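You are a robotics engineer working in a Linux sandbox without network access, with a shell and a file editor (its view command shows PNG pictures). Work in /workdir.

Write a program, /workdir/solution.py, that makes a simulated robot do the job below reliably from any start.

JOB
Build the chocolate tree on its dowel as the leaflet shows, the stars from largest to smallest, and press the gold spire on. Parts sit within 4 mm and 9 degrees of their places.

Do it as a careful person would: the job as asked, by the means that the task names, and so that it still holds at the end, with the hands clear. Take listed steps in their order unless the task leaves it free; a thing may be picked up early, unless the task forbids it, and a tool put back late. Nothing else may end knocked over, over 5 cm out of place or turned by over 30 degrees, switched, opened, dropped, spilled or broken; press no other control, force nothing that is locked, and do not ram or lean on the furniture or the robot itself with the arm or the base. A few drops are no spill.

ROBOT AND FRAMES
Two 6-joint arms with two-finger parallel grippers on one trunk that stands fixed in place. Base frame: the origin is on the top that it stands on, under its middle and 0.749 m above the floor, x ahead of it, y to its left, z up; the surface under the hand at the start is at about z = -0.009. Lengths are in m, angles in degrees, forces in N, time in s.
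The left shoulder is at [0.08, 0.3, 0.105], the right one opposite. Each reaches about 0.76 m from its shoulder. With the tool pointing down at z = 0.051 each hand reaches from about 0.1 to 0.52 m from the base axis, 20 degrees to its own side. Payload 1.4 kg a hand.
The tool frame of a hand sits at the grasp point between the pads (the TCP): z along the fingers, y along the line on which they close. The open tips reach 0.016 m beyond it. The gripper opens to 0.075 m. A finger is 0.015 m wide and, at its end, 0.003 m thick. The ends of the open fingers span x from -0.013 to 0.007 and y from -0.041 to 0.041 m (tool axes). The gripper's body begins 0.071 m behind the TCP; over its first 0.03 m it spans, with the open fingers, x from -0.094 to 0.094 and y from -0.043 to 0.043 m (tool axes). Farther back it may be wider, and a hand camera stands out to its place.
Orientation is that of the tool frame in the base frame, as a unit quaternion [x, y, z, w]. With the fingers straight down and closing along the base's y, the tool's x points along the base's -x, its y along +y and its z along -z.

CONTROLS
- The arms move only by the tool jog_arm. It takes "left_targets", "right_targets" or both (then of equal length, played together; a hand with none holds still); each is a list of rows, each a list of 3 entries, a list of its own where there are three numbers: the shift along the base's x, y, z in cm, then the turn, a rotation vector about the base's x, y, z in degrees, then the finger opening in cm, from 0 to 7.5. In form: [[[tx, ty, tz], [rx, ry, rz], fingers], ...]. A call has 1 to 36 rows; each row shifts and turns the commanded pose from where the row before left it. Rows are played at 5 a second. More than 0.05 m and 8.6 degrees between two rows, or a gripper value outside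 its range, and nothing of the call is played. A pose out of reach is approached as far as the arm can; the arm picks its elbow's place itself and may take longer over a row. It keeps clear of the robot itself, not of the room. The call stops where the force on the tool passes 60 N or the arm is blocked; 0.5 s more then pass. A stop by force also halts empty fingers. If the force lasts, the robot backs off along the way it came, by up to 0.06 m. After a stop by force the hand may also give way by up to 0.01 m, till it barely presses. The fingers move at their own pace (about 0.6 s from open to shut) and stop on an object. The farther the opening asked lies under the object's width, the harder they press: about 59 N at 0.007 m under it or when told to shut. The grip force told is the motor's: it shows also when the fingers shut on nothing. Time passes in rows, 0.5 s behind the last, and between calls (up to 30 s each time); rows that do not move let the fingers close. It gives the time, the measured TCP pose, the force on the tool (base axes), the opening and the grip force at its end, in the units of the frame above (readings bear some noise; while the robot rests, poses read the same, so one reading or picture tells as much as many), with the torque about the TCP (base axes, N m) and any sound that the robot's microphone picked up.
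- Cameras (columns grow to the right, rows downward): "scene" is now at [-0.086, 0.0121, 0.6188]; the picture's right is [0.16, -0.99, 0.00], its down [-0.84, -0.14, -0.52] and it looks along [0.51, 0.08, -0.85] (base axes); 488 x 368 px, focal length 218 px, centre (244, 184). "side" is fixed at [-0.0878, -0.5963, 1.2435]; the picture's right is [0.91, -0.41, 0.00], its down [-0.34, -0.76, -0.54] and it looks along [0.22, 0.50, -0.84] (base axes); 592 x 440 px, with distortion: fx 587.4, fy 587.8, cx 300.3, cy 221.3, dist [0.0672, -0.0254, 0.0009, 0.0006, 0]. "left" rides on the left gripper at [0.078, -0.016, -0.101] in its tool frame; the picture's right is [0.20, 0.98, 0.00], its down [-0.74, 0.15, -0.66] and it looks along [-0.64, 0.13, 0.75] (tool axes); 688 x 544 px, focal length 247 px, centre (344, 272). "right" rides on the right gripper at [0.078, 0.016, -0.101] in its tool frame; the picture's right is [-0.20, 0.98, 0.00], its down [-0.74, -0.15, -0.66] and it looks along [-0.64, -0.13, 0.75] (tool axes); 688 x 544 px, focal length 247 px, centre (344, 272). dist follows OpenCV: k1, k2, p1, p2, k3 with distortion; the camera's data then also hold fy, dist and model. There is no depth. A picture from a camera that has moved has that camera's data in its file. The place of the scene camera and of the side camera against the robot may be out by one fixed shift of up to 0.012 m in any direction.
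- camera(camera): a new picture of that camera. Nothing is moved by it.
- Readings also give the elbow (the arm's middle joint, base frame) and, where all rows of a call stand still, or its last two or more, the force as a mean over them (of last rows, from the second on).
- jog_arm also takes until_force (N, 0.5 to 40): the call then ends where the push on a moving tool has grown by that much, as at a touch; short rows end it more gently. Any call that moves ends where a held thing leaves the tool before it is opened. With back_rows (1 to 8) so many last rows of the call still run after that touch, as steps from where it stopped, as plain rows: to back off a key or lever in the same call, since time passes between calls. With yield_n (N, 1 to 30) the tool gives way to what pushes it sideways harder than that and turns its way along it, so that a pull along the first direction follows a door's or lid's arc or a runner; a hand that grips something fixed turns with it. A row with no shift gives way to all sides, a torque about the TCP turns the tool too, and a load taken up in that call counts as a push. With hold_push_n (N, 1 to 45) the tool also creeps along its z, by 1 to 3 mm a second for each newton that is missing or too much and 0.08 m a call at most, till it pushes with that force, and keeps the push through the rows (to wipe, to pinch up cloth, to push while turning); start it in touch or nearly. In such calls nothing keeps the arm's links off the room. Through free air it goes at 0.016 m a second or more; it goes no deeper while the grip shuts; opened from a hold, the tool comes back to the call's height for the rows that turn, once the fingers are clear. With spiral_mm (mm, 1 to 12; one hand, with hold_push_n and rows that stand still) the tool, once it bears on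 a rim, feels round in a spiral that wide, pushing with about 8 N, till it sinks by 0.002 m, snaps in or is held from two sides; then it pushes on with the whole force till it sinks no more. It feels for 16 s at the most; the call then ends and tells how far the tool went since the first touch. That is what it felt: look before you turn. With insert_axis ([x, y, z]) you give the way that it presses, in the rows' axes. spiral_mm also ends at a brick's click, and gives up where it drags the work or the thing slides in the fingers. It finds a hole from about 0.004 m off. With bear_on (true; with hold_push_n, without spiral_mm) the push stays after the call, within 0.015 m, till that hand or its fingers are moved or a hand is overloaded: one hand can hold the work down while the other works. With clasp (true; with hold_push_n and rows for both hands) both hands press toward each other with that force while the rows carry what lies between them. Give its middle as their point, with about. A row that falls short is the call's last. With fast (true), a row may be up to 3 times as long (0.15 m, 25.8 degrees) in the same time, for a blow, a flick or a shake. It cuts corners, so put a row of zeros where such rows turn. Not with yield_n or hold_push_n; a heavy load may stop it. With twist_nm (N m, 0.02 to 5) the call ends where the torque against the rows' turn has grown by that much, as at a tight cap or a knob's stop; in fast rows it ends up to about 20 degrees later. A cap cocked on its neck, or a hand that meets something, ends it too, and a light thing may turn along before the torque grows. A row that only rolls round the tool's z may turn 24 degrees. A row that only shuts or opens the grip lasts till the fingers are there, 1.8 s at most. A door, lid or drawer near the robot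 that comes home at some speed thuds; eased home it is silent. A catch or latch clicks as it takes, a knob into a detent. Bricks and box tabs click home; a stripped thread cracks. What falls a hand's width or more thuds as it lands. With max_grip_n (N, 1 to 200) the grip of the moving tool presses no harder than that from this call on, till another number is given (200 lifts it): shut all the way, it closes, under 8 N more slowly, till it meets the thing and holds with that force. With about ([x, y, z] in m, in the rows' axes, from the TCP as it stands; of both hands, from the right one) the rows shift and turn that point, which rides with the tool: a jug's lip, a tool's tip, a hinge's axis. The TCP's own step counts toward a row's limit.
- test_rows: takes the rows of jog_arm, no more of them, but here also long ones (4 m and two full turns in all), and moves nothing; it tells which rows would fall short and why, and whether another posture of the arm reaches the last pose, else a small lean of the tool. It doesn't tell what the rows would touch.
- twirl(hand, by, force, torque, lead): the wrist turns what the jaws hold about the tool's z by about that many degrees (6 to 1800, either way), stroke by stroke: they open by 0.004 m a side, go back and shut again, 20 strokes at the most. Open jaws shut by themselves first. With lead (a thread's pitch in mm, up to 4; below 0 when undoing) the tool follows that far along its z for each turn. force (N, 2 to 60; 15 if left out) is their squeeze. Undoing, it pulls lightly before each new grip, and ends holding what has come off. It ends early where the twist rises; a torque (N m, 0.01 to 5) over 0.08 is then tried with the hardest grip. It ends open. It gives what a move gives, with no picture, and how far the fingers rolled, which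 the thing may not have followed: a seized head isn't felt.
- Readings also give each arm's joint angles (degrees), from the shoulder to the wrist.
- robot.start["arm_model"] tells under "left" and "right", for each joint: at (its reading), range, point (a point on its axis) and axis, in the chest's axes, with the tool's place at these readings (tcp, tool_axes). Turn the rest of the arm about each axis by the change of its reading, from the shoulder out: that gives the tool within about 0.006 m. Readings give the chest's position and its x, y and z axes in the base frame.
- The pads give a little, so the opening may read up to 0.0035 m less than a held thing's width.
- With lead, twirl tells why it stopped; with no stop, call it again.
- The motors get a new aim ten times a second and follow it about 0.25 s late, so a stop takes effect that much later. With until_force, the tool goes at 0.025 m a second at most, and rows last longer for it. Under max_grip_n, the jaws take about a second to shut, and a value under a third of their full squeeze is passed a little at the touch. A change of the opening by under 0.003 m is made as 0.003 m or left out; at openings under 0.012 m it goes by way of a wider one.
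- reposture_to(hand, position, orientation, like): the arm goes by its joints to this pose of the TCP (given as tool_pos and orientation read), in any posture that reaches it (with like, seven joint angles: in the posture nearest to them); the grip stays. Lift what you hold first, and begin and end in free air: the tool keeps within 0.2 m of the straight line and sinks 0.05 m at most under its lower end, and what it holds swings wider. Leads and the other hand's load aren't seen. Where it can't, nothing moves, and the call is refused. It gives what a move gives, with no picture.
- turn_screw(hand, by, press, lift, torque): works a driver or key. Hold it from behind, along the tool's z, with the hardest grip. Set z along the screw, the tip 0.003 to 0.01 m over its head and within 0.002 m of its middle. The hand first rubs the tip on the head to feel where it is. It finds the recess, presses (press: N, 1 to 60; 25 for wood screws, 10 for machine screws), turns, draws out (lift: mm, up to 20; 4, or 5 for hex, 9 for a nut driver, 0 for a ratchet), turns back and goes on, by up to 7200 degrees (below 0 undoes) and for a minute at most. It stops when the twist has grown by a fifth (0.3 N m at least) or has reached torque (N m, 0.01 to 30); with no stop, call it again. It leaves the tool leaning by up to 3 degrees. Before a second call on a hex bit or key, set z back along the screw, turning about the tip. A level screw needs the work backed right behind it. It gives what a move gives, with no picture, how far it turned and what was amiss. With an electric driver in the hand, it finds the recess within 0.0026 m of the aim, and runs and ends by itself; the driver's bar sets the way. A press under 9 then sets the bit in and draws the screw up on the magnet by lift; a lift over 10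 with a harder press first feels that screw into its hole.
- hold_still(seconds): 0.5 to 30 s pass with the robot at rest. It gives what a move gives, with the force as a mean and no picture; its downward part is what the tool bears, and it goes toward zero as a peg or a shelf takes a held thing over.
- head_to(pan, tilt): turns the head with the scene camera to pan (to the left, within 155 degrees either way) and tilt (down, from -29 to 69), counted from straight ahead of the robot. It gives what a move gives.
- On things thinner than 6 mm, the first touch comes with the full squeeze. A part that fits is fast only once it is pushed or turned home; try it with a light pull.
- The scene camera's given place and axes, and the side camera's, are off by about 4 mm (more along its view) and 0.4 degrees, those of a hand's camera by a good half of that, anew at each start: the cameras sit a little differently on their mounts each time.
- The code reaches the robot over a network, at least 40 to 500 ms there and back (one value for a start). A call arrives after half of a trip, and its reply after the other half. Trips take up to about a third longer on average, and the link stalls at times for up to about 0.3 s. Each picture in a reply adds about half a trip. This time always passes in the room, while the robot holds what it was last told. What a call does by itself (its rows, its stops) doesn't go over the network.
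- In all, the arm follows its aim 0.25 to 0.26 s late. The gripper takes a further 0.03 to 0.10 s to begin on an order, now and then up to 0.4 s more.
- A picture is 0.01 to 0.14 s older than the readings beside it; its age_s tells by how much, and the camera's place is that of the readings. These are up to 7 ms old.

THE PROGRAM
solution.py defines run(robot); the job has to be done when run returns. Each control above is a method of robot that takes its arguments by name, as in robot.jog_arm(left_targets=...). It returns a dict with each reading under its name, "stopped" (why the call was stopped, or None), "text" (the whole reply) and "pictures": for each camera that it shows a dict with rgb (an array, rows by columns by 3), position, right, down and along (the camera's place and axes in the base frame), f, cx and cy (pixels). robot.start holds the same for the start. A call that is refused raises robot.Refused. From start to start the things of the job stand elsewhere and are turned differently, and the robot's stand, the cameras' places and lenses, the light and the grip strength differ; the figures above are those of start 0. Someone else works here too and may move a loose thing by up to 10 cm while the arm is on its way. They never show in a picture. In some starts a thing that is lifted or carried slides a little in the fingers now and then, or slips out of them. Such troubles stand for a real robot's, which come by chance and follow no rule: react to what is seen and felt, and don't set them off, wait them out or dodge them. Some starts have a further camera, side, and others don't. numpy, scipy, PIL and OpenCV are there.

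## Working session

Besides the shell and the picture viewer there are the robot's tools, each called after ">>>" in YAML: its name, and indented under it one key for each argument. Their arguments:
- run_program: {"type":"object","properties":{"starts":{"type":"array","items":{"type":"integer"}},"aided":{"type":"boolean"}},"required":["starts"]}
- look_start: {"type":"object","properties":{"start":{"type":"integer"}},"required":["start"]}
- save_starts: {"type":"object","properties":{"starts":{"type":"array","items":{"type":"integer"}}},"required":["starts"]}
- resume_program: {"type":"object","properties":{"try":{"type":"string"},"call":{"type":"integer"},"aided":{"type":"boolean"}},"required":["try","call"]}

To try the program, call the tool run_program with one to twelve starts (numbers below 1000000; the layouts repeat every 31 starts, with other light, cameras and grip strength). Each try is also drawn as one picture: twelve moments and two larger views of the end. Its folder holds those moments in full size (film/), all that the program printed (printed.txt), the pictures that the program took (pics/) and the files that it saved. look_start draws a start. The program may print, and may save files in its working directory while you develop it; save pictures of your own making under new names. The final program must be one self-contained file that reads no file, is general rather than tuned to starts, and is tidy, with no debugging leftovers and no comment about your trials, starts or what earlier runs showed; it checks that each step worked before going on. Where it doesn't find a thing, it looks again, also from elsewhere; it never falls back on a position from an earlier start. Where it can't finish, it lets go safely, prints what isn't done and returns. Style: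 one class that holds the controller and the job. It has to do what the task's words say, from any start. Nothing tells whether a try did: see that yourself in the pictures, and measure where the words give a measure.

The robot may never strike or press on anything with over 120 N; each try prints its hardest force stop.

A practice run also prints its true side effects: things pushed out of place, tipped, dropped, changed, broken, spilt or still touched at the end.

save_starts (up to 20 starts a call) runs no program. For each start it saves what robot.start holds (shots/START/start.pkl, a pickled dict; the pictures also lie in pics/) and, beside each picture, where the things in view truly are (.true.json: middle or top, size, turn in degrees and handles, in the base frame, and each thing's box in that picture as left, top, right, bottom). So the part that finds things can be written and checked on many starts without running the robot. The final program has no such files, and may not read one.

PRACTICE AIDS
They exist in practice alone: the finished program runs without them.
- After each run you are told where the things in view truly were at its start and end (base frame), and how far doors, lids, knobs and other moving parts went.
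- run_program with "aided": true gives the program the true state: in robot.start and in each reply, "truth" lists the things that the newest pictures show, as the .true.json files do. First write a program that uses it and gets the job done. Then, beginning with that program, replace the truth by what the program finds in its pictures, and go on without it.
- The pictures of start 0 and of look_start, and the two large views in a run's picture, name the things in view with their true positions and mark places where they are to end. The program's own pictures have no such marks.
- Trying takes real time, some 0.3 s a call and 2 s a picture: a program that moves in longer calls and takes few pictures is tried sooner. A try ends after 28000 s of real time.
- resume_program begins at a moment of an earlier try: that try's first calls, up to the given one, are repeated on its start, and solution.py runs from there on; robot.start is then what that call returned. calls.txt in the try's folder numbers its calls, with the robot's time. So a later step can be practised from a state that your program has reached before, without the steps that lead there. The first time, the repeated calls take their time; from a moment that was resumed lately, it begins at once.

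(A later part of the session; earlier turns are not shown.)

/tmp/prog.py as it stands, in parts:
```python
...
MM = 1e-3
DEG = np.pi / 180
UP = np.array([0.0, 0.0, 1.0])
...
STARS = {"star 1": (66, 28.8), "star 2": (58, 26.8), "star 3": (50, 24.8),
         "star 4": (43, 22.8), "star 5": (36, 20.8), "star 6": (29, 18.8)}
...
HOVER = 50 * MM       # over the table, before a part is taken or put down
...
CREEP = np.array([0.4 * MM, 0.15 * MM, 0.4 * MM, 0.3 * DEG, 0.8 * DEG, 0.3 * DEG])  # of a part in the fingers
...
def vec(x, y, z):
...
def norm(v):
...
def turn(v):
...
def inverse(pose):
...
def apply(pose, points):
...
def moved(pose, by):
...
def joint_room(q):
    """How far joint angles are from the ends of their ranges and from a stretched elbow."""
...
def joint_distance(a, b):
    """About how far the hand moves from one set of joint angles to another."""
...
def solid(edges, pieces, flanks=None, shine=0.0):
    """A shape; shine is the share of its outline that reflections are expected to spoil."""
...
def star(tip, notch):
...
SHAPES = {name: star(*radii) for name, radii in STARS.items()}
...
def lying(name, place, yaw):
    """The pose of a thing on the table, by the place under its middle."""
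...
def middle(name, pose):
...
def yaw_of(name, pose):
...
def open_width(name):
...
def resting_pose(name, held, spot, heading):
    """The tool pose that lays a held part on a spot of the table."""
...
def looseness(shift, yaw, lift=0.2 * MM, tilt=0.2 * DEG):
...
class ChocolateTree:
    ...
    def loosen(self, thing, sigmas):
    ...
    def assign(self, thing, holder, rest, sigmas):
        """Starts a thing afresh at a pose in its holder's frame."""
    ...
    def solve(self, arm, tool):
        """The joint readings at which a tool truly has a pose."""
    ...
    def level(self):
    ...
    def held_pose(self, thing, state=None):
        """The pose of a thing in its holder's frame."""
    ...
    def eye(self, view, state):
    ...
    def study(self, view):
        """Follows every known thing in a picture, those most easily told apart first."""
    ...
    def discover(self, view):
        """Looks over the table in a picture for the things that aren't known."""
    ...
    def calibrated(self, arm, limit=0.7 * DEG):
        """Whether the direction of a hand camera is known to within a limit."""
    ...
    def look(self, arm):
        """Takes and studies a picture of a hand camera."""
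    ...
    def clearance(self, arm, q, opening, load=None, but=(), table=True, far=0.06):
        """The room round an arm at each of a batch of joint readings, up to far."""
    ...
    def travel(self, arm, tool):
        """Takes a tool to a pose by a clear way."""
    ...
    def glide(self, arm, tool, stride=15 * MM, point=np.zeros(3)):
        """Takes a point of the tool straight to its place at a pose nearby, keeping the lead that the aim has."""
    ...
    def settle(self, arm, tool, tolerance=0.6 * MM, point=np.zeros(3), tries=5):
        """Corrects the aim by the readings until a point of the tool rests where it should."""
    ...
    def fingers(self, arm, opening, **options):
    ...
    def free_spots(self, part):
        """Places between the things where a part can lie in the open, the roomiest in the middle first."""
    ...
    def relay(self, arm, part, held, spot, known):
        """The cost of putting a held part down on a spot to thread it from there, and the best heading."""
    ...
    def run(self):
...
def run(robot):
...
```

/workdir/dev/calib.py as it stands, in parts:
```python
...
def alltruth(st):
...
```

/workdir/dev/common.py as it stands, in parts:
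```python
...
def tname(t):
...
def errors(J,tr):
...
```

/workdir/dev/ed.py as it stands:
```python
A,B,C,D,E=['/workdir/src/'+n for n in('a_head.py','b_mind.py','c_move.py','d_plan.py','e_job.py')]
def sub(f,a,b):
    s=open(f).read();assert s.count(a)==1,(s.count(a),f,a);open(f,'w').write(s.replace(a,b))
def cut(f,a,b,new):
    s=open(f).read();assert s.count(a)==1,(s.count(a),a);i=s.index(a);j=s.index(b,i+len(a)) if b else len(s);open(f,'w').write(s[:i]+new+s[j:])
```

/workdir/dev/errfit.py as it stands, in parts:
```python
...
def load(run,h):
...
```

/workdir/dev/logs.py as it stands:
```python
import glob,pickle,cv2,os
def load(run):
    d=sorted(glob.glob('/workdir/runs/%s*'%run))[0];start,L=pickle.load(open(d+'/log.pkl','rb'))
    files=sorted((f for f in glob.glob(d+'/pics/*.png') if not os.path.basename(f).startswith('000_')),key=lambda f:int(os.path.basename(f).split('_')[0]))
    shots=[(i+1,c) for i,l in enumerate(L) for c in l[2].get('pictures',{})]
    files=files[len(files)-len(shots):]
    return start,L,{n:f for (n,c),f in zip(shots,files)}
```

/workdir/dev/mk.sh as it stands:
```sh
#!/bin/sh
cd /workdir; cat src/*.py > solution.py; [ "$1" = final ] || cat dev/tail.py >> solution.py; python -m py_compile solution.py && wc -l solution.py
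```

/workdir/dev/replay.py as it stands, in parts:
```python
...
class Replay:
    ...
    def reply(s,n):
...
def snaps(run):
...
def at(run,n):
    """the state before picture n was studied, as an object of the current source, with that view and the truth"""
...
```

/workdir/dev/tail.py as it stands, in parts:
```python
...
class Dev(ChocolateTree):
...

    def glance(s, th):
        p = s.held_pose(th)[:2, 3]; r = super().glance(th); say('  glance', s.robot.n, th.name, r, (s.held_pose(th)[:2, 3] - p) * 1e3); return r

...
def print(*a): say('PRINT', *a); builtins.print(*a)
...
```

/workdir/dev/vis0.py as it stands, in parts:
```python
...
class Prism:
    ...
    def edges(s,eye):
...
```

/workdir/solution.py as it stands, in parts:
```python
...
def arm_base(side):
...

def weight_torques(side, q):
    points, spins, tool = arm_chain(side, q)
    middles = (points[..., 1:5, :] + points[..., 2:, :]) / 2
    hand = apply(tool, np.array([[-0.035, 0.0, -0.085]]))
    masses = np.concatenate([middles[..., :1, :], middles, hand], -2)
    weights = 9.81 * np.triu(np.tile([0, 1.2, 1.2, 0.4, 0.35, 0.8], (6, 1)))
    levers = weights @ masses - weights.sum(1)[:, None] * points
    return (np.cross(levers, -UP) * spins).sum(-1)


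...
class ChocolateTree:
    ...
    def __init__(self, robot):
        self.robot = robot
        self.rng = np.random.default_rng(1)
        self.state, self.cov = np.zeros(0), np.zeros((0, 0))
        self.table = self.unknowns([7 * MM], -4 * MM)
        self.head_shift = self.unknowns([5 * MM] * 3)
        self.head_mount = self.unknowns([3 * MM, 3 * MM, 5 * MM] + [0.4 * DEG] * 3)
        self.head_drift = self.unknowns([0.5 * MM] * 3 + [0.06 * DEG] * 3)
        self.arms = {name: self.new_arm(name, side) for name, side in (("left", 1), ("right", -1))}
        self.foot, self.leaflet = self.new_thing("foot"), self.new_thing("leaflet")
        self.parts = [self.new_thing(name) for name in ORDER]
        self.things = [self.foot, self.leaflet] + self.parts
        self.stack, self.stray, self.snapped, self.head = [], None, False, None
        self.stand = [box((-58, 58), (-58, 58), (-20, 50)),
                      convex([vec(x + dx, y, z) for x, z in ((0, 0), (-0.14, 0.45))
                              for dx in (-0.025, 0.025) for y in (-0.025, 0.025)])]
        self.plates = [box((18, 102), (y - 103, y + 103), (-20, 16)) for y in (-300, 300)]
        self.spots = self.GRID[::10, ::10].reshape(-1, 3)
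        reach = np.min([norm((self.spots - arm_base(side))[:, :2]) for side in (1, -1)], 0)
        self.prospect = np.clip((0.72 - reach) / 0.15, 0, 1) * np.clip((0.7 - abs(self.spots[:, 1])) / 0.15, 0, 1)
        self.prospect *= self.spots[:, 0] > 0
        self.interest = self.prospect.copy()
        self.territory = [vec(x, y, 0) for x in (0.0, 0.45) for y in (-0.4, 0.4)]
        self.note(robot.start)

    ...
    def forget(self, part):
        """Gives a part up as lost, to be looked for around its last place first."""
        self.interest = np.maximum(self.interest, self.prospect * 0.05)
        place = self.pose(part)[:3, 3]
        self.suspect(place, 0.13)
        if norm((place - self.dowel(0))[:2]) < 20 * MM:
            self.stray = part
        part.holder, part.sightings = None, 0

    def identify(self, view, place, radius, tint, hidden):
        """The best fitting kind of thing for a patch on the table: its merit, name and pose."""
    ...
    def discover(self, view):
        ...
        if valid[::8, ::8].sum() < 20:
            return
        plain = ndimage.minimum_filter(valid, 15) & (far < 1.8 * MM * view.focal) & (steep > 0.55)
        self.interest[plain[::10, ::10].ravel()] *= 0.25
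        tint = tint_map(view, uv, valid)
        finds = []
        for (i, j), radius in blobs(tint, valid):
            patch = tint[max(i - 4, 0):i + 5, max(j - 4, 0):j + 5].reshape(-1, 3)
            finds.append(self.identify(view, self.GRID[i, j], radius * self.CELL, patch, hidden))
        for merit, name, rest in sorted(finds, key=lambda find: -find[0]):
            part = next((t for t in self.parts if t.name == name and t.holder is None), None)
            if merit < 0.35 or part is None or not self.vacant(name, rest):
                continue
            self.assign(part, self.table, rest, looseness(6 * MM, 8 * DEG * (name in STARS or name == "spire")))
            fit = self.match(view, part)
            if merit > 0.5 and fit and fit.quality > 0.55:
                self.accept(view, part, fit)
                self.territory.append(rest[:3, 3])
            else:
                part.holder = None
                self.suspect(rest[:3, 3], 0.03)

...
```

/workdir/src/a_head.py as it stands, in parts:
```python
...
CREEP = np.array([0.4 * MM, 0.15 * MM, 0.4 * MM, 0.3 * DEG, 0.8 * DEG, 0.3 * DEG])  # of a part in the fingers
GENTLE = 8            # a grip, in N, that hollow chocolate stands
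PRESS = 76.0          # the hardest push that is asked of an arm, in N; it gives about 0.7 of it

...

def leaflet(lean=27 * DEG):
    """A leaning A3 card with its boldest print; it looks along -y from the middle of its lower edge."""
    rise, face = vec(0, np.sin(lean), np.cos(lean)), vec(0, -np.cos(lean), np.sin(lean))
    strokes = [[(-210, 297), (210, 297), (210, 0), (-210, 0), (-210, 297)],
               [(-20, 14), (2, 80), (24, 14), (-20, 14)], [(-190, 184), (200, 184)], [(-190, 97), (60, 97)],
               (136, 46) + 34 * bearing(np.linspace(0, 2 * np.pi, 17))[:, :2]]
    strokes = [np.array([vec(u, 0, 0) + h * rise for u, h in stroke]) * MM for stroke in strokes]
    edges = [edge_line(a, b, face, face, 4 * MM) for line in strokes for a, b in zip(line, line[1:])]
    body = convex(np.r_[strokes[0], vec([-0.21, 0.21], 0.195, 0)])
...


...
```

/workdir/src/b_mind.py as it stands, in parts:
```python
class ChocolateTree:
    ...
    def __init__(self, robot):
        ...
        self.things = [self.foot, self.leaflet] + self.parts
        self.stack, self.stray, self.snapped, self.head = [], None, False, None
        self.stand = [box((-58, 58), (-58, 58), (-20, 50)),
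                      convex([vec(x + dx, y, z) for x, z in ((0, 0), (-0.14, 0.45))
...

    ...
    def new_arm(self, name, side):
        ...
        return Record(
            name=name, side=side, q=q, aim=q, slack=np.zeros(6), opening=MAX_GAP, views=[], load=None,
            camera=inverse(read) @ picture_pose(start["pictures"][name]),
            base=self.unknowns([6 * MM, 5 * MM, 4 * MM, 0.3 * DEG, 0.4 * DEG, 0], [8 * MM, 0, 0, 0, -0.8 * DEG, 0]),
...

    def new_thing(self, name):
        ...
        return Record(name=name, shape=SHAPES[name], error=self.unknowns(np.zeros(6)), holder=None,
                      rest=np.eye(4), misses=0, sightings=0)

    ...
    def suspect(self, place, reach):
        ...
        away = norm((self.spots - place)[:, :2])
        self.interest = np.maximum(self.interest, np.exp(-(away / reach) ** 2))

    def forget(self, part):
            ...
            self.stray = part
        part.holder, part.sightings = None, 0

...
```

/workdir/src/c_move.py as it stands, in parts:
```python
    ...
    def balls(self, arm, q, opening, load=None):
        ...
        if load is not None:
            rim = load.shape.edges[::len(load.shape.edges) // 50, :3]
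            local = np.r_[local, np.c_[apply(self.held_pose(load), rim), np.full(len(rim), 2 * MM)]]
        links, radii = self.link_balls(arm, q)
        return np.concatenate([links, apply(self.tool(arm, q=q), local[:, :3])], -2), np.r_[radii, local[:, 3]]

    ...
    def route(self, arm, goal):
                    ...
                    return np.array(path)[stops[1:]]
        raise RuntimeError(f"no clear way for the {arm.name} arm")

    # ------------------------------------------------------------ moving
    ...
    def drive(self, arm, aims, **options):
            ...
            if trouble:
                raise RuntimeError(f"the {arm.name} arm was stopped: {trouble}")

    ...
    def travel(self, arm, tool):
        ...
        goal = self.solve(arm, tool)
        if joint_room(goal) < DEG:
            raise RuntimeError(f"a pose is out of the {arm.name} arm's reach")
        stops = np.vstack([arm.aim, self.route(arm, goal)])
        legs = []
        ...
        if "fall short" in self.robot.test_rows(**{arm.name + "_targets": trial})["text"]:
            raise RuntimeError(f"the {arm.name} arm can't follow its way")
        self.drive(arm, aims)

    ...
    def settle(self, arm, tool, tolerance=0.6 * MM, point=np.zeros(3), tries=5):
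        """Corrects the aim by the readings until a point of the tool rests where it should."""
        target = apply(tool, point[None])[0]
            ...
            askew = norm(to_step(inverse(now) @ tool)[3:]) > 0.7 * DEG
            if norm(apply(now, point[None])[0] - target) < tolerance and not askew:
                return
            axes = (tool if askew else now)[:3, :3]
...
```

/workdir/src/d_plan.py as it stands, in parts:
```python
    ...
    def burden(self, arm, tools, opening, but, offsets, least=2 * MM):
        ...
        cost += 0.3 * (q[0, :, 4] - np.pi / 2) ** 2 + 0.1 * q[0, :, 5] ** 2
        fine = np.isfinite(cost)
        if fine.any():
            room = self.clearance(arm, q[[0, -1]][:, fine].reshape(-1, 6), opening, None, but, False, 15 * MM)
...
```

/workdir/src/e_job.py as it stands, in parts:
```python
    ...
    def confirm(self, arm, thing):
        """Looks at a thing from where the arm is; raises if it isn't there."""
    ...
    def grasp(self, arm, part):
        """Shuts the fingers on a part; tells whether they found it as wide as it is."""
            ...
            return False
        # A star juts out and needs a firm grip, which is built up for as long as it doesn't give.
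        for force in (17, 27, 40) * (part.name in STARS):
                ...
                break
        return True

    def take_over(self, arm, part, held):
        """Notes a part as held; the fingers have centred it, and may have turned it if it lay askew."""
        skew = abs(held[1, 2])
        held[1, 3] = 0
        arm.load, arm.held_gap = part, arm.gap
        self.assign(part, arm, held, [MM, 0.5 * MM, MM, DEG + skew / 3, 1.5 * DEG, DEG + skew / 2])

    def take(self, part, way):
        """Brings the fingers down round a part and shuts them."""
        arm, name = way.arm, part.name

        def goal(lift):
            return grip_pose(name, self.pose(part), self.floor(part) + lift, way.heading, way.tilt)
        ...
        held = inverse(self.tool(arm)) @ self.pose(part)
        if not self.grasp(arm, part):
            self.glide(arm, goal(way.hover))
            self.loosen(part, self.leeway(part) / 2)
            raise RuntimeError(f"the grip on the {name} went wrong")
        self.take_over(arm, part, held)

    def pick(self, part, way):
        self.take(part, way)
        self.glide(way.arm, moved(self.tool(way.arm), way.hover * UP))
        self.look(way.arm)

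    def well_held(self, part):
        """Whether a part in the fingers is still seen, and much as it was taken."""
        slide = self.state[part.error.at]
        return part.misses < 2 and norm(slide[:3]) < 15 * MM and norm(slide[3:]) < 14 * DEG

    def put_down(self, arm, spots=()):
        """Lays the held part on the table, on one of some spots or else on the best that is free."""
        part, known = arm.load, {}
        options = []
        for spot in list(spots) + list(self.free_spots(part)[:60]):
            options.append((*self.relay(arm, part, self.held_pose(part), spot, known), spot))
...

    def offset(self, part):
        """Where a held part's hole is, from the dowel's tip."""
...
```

```bash
cd /workdir && cp -r src dev/src_029 && cd dev && python - <<'E'
from ed import *
sub(A,"""GENTLE = 8            # a grip, in N, that hollow chocolate stands
""","""GENTLE = 8            # a grip, in N, that soft chocolate stands
FIRMER = (10, 12, 14, 17, 21, 26, 32, 40)  # the steps by which a grip is tightened
""")
sub(A,'''def leaflet(lean''','''def squashed(shape, across, share):
    """A flat shape that has lost a share of its width across a direction."""
    scale = np.eye(3) - share * np.outer(across, across)
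    pieces = [Record(planes=np.c_[p.planes[:, :3] @ inverse(scale), p.planes[:, 3]], centre=p.centre, radius=p.radius)
              for p in shape.pieces]
    return solid([np.c_[shape.edges[:, :3] @ scale, shape.edges[:, 3:6] @ scale, shape.edges[:, 6:]]], pieces)


def leaflet(lean''')
sub(B,"self.stack, self.stray, self.snapped, self.head = [], None, False, None","self.stack, self.stray, self.snapped, self.head, self.firmest = [], None, False, None, 26")
sub(B,"views=[], load=None,\n            camera=","views=[], snags=[],\n            load=None, camera=")
sub(B,"misses=0, sightings=0)","misses=0, sightings=0, droops=0)")
sub(B,"self.interest = np.maximum(self.interest, np.exp(-(away / reach) ** 2))","self.interest = np.maximum(self.interest, np.exp(-(away / reach) ** 2) / reach)")
sub(B,"part.holder, part.sightings = None, 0","part.holder, part.sightings, part.shape = None, 0, SHAPES[part.name]")
sub(C,"""            rim = load.shape.edges[::len(load.shape.edges) // 50, :3]
            local = np.r_[local, np.c_[apply(self.held_pose(load), rim), np.full(len(rim), 2 * MM)]]
""","""            rim = apply(self.held_pose(load), load.shape.edges[::len(load.shape.edges) // 50, :3])
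            if not self.well_held(load):
                rim = np.r_[rim, rim @ turn(vec(0, -50 * DEG, 0))]
            local = np.r_[local, np.c_[rim, np.full(len(rim), 2 * MM)]]
""")
sub(C,"""        raise RuntimeError(f"no clear way for the {arm.name} arm")
""","""        raise self.snag(arm, goal, "has no clear way")

    @staticmethod
    def snag(arm, q, trouble):
        \"\"\"Notes a posture that couldn't be had, so that plans shun it; gives the error to raise.\"\"\"
        arm.snags.append(q)
        return RuntimeError(f"the {arm.name} arm {trouble}")
""")
sub(C,"""raise RuntimeError(f"the {arm.name} arm was stopped: {trouble}")""","""raise self.snag(arm, aims[-1], f"was stopped: {trouble}")""")
sub(C,"""        if joint_room(goal) < DEG:
            raise RuntimeError(f"a pose is out of the {arm.name} arm's reach")""","""        if joint_room(goal) < DEG:
            raise self.snag(arm, goal, "can't reach a pose")""")
sub(C,"""raise RuntimeError(f"the {arm.name} arm can't follow its way")""","""raise self.snag(arm, goal, "can't follow its way")""")
sub(C,"""raise RuntimeError(f"a pose is out of the {arm.name} arm's reach")""","""raise self.snag(arm, way[-1], "can't reach a pose")""")
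sub(C,"""until a point of the tool rests where it should.""","""until a point of the tool rests where it should, or is held off.""")
sub(C,"""            if norm(apply(now, point[None])[0] - target) < tolerance and not askew:
""","""            held_off = norm(self.reply[arm.name + "_contact_force"]) > 25
            if held_off or norm(apply(now, point[None])[0] - target) < tolerance and not askew:
""")
sub(D,"""        fine = np.isfinite(cost)
""","""        cost += sum(2 * np.exp(-(joint_distance(q, snag).min(0) / 0.07) ** 2) for snag in arm.snags)
        fine = np.isfinite(cost)
""")
cut(E,"        # A star juts out","    def take_over",'''        return True

    def tighten(self, arm, star):
        """A star juts out and needs a firm grip, which is built up for as long as the chocolate doesn't give."""
        for force in FIRMER[:FIRMER.index(self.firmest) + 1 + star.droops]:
            gap = arm.gap
            self.fingers(arm, 0, max_grip_n=force)
            dent = gap - arm.gap - 0.3 * MM
            if dent > 0.6 * MM:
                star.shape = squashed(star.shape, self.held_pose(star)[1, :3], dent / gap)
                self.firmest = max([0] + [less for less in FIRMER if less < force])
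                break

''')
sub(E,"for force in FIRMER[:FIRMER.index(self.firmest) + 1 + star.droops]:","for step, force in enumerate(FIRMER[:self.firmness + star.droops]):")
sub(E,"self.firmest = max([0] + [less for less in FIRMER if less < force])","self.firmness = min(self.firmness, step)")
sub(B,"self.head, self.firmest = [], None, False, None, 26","self.head = [], None, False, None\n        self.firmness = len(FIRMER) - 2")
sub(E,"        if not self.grasp(arm, part):\n","        if self.tool(arm)[2, 3] > goal(5 * MM)[2, 3] or not self.grasp(arm, part):\n")
sub(E,"""raise RuntimeError(f"the grip on the {name} went wrong")""","""raise self.snag(arm, arm.q, f"got no grip on the {name}")""")
cut(E,"    def pick(","    def well_held",'''    def pick(self, part, way):
        """Takes a part up; a star that droops is set straight back, to be held more firmly."""
        arm = way.arm
        self.take(part, way)
        if part.name in STARS:
            self.tighten(arm, part)
        tool = self.tool(arm)
        self.glide(arm, moved(tool, way.hover * UP))
        seen = id(part) in self.look(arm).fits
        if part.name in STARS and part.droops < 3 and not (seen and self.well_held(part)):
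            part.droops += 1
            self.lay(arm, tool, part.rest)
            raise RuntimeError(f"the {part.name} drooped in the fingers")

''')
cut(E,"        part, known = arm.load, {}\n","    def offset",'''        part, known, options = arm.load, {}, []

        def held():
            # The table turns a part that has swung in the fingers back to how it was taken.
            return self.held_pose(part) if self.well_held(part) else part.rest

        for spot in list(spots) + list(self.free_spots(part)[:60]):
            options.append((*self.relay(arm, part, held(), spot, known), spot))
            cost, heading, spot = min(options, key=lambda option: option[0])
            if cost < (20 if len(options) > 8 or len(options) == len(spots) else 0):
                break
        if cost == np.inf:
            raise RuntimeError(f"no spot is free for the {part.name}")

        def goal(lift):
            return resting_pose(part.name, held(), spot + (self.level() + lift) * UP, heading)

        self.travel(arm, goal(HOVER + 1.3 * part.shape.radius * (not self.well_held(part))))
        self.loosen(part, CREEP)
        self.look(arm)
        if self.clearance(arm, self.solve(arm, goal(0))[None], open_width(part.name), part, (), False)[0] < 2 * MM:
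            raise RuntimeError(f"the spot for the {part.name} isn't free")
        self.lay(arm, goal(0.3 * MM), held())

    def lay(self, arm, tool, held):
        """Lowers the tool to a pose that has its load on the table, and leaves that there."""
        self.glide(arm, moved(tool, 5 * MM * UP))
        self.settle(arm, tool, MM, tries=3)
        part, pose, arm.load = arm.load, self.tool(arm) @ held, None
        self.assign(part, self.table, lying(part.name, middle(part.name, pose) * [1, 1, 0], yaw_of(part.name, pose)),
                    looseness(2 * MM, 3 * DEG * (part.name not in ("ring", "trunk"))))
        self.fingers(arm, open_width(part.name))
        self.glide(arm, moved(self.tool(arm), 0.6 * HOVER * UP))
        self.confirm(arm, part)

''')
E
cd ..; grep -n "def pick" -A3 src/e_job.py; python dev/recall.py 020_start7 020_start13 020_start17 020_start10 2>&1 | tail
```

```text
80:    def pick(self, part, way):
81-        """Takes a part up; a star that droops is set straight back, to be held more firmly."""
82-        arm = way.arm
83-        self.take(part, way)
FALSE 020_start7 10 ring [ 0.613  0.095 -0.003]
FALSE 020_start7 10 star 4 [ 0.25  -0.021 -0.003]
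FALSE 020_start13 10 star 5 [ 0.415  0.353 -0.004]
FALSE 020_start17 10 ring [ 0.441 -0.279 -0.006]
FALSE 020_start17 10 star 4 [ 0.565 -0.385 -0.006]
{'ring': '63/65', 'star': '46/47', 'spir': '10/11', 'trun': '7/7'}
[('020_start7', 25, 'star 5', np.float64(0.38), np.float64(0.68)), ('020_start7', 50, 'spire', np.float64(0.28), np.float64(0.63)), ('020_start17', 10, 'ring', np.float64(0.35), np.float64(0.77)), ('020_start17', 21, 'ring', np.float64(0.4), np.float64(0.67))]
```

```bash
cd /workdir && cat > dev/merits.py <<'E'
from replay import *
import collections
from multiprocessing import Pool
def f(run):
    out=[];R,S=snaps(run);ns=[n for n in sorted(S) if n and 'scene' not in R.L[n-1][2]['pictures']]
    for n in ns[2:20]:
        K,v,tr=at(run,n);K.study(v)
        if not v.fits or any(a.load for a in K.arms.values()) or not K.calibrated(v.arm): continue
        T=alltruth(int(run.split('start')[1]));off=np.median([e for _,e in errors(K,T)],0)*1e-3
        for p in K.parts: p.holder=None
        idf=K.identify
        def ident(*a):
            r=idf(*a)
            if r[1]:
                c=middle(r[1],r[2]);t=min(T+tr,key=lambda t:norm((c-t['centre']-off)[:2]));near=norm((c-t['centre']-off)[:2])<.02
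                out.append((r[1][:4],'ok' if near and tname(t)==r[1] else 'mixed' if near else 'phantom',r[0],c[:2],run,n,tname(t),r[1]))
            return r
        K.identify=ident;K.discover(v)
    return out
if __name__=='__main__':
    O=sum(Pool(4).map(f,sys.argv[1:]),[]);D=collections.defaultdict(list)
    for o in O: D[o[:2]].append(o[2])
    for k,v in sorted(D.items()): v=np.sort(v);print(k,len(v),np.round(v[:10] if k[1]=='ok' else v[::-1][:10],2))
    for o in O:
        if o[1]!='ok' and o[2]>.42: print(o)
E
nproc; python dev/merits.py 020_start{0,7,9,10,12,13,14,15,16,17} 019_start5 2>&1 | tail -40
```

```text
2
('ring', 'mixed') 2 [0.17 0.14]
('ring', 'ok') 272 [0.3  0.58 0.59 0.65 0.66 0.67 0.67 0.67 0.68 0.69]
('ring', 'phantom') 176 [0.44 0.43 0.4  0.39 0.38 0.36 0.35 0.35 0.34 0.34]
('spir', 'mixed') 11 [0.7  0.53 0.49 0.46 0.4  0.38 0.36 0.3  0.29 0.26]
('spir', 'ok') 107 [0.43 0.45 0.46 0.49 0.52 0.56 0.58 0.58 0.59 0.59]
('spir', 'phantom') 43 [0.57 0.55 0.54 0.53 0.49 0.48 0.46 0.46 0.44 0.44]
('star', 'mixed') 18 [0.5  0.49 0.48 0.42 0.36 0.2  0.2  0.18 0.18 0.14]
('star', 'ok') 225 [0.39 0.41 0.44 0.48 0.48 0.48 0.49 0.49 0.5  0.51]
('star', 'phantom') 147 [0.27 0.26 0.25 0.24 0.23 0.22 0.21 0.21 0.2  0.18]
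('trun', 'mixed') 71 [0.38 0.33 0.33 0.32 0.31 0.3  0.28 0.28 0.28 0.27]
('trun', 'ok') 57 [0.66 0.69 0.7  0.7  0.71 0.72 0.73 0.74 0.74 0.75]
('trun', 'phantom') 154 [0.56 0.42 0.32 0.3  0.3  0.29 0.28 0.28 0.28 0.27]
('ring', 'phantom', np.float64(0.44094373450961255), array([ 0.719, -0.344]), '020_start0', 44, 'star 1', 'ring')
('spir', 'phantom', np.float64(0.5447643684805431), array([0.459, 0.149]), '020_start0', 47, 'spire', 'spire')
('spir', 'phantom', np.float64(0.5450307409827488), array([0.504, 0.147]), '020_start0', 50, 'spire', 'spire')
('spir', 'phantom', np.float64(0.5650032219393142), array([0.504, 0.147]), '020_start0', 50, 'spire', 'spire')
('spir', 'mixed', np.float64(0.4645200675005162), array([ 0.265, -0.013]), '020_start7', 41, 'star 4', 'spire')
('spir', 'phantom', np.float64(0.4437942221859734), array([0.266, 0.032]), '020_start7', 41, 'star 4', 'spire')
('spir', 'phantom', np.float64(0.4337527064315484), array([ 0.538, -0.021]), '020_start7', 47, 'spire', 'spire')
('spir', 'phantom', np.float64(0.42297220281187486), array([ 0.595, -0.033]), '020_start9', 26, 'spire', 'spire')
('trun', 'phantom', np.float64(0.5553155731585514), array([0.456, 0.268]), '020_start9', 36, 'star 3', 'trunk')
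('trun', 'phantom', np.float64(0.4207362835121855), array([ 0.748, -0.44 ]), '020_start10', 36, 'spire', 'trunk')
('spir', 'phantom', np.float64(0.4871341076413749), array([0.521, 0.073]), '020_start12', 37, 'spire', 'spire')
('spir', 'phantom', np.float64(0.4832618204731872), array([0.526, 0.056]), '020_start12', 46, 'spire', 'spire')
('ring', 'phantom', np.float64(0.4261591383152641), array([ 0.424, -0.332]), '020_start13', 27, 'ring', 'ring')
('spir', 'phantom', np.float64(0.5250054016605943), array([0.366, 0.181]), '020_start13', 33, 'star 2', 'spire')
('star', 'mixed', np.float64(0.48307327787688625), array([ 0.45 , -0.447]), '020_start13', 37, 'star 1', 'star 2')
('star', 'mixed', np.float64(0.4985015478295315), array([ 0.509, -0.352]), '020_start15', 32, 'star 1', 'star 2')
('star', 'mixed', np.float64(0.4903254415080186), array([ 0.514, -0.355]), '020_start15', 32, 'star 1', 'star 2')
('spir', 'mixed', np.float64(0.4896022034719065), array([0.312, 0.377]), '020_start16', 32, 'star 2', 'spire')
('spir', 'mixed', np.float64(0.527820763812879), array([0.435, 0.302]), '020_start16', 32, 'star 3', 'spire')
('spir', 'phantom', np.float64(0.4352093107287014), array([0.483, 0.401]), '020_start16', 32, 'star 5', 'spire')
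('spir', 'phantom', np.float64(0.45591879561911014), array([0.249, 0.189]), '020_start16', 35, 'ring', 'spire')
('spir', 'phantom', np.float64(0.44242208406735484), array([0.408, 0.073]), '019_start5', 37, 'star 2', 'spire')
('spir', 'mixed', np.float64(0.7021749026930633), array([ 0.3  , -0.218]), '019_start5', 82, 'star 4', 'spire')
('spir', 'phantom', np.float64(0.4551642320489473), array([ 0.292, -0.251]), '019_start5', 85, 'star 4', 'spire')
```

```bash
cd /workdir/dev && python - <<'E'
from ed import *
sub(B,"""            if merit > 0.5 and fit and fit.quality > 0.55:
""","""            unmistakable = [t.name for t in self.parts if t.name in STARS and t.holder is None] == [name]
            if (merit > 0.5 or unmistakable) and fit and fit.quality > 0.55:
""")
sub(B,"""            finds.append(self.identify(view, self.GRID[i, j], radius * self.CELL, patch, hidden))
""","""            if prospect(self.GRID[i, j]) > 0:
                finds.append(self.identify(view, self.GRID[i, j], radius * self.CELL, patch, hidden))
""")
cut(B,"        reach = np.min([norm((self.spots","        self.territory =","        self.interest = prospect(self.spots)\n")
sub(B,"self.prospect * 0.05","prospect(self.spots) * 0.05")
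sub(A,'''def weight_torques(''','''def prospect(places):
    """From 0 to 1: how well places on the table lie in the arms' reach, and so may hold a part."""
    reach = np.min([norm((places - arm_base(side))[..., :2]) for side in (1, -1)], 0)
    margins = np.array([0.76 - reach, 0.7 - abs(places[..., 1]), 3 * places[..., 0] + 0.12])
    return np.clip(margins / 0.17, 0, 1).prod(0)


def weight_torques(''')
E
cd ..; sed -i 's/^    def glance(s, th):/    def tighten(s, arm, part):\n        super().tighten(arm, part); say("  tight", s.robot.n, "%.1f" % (arm.gap * 1e3), s.reply[arm.name + "_gripper_force"], s.firmness)\n\n&/' dev/tail.py; sh dev/mk.sh; python -m pyflakes solution.py 2>&1 | head
```

```text
1982 solution.py
python3.13: No module named pyflakes
```

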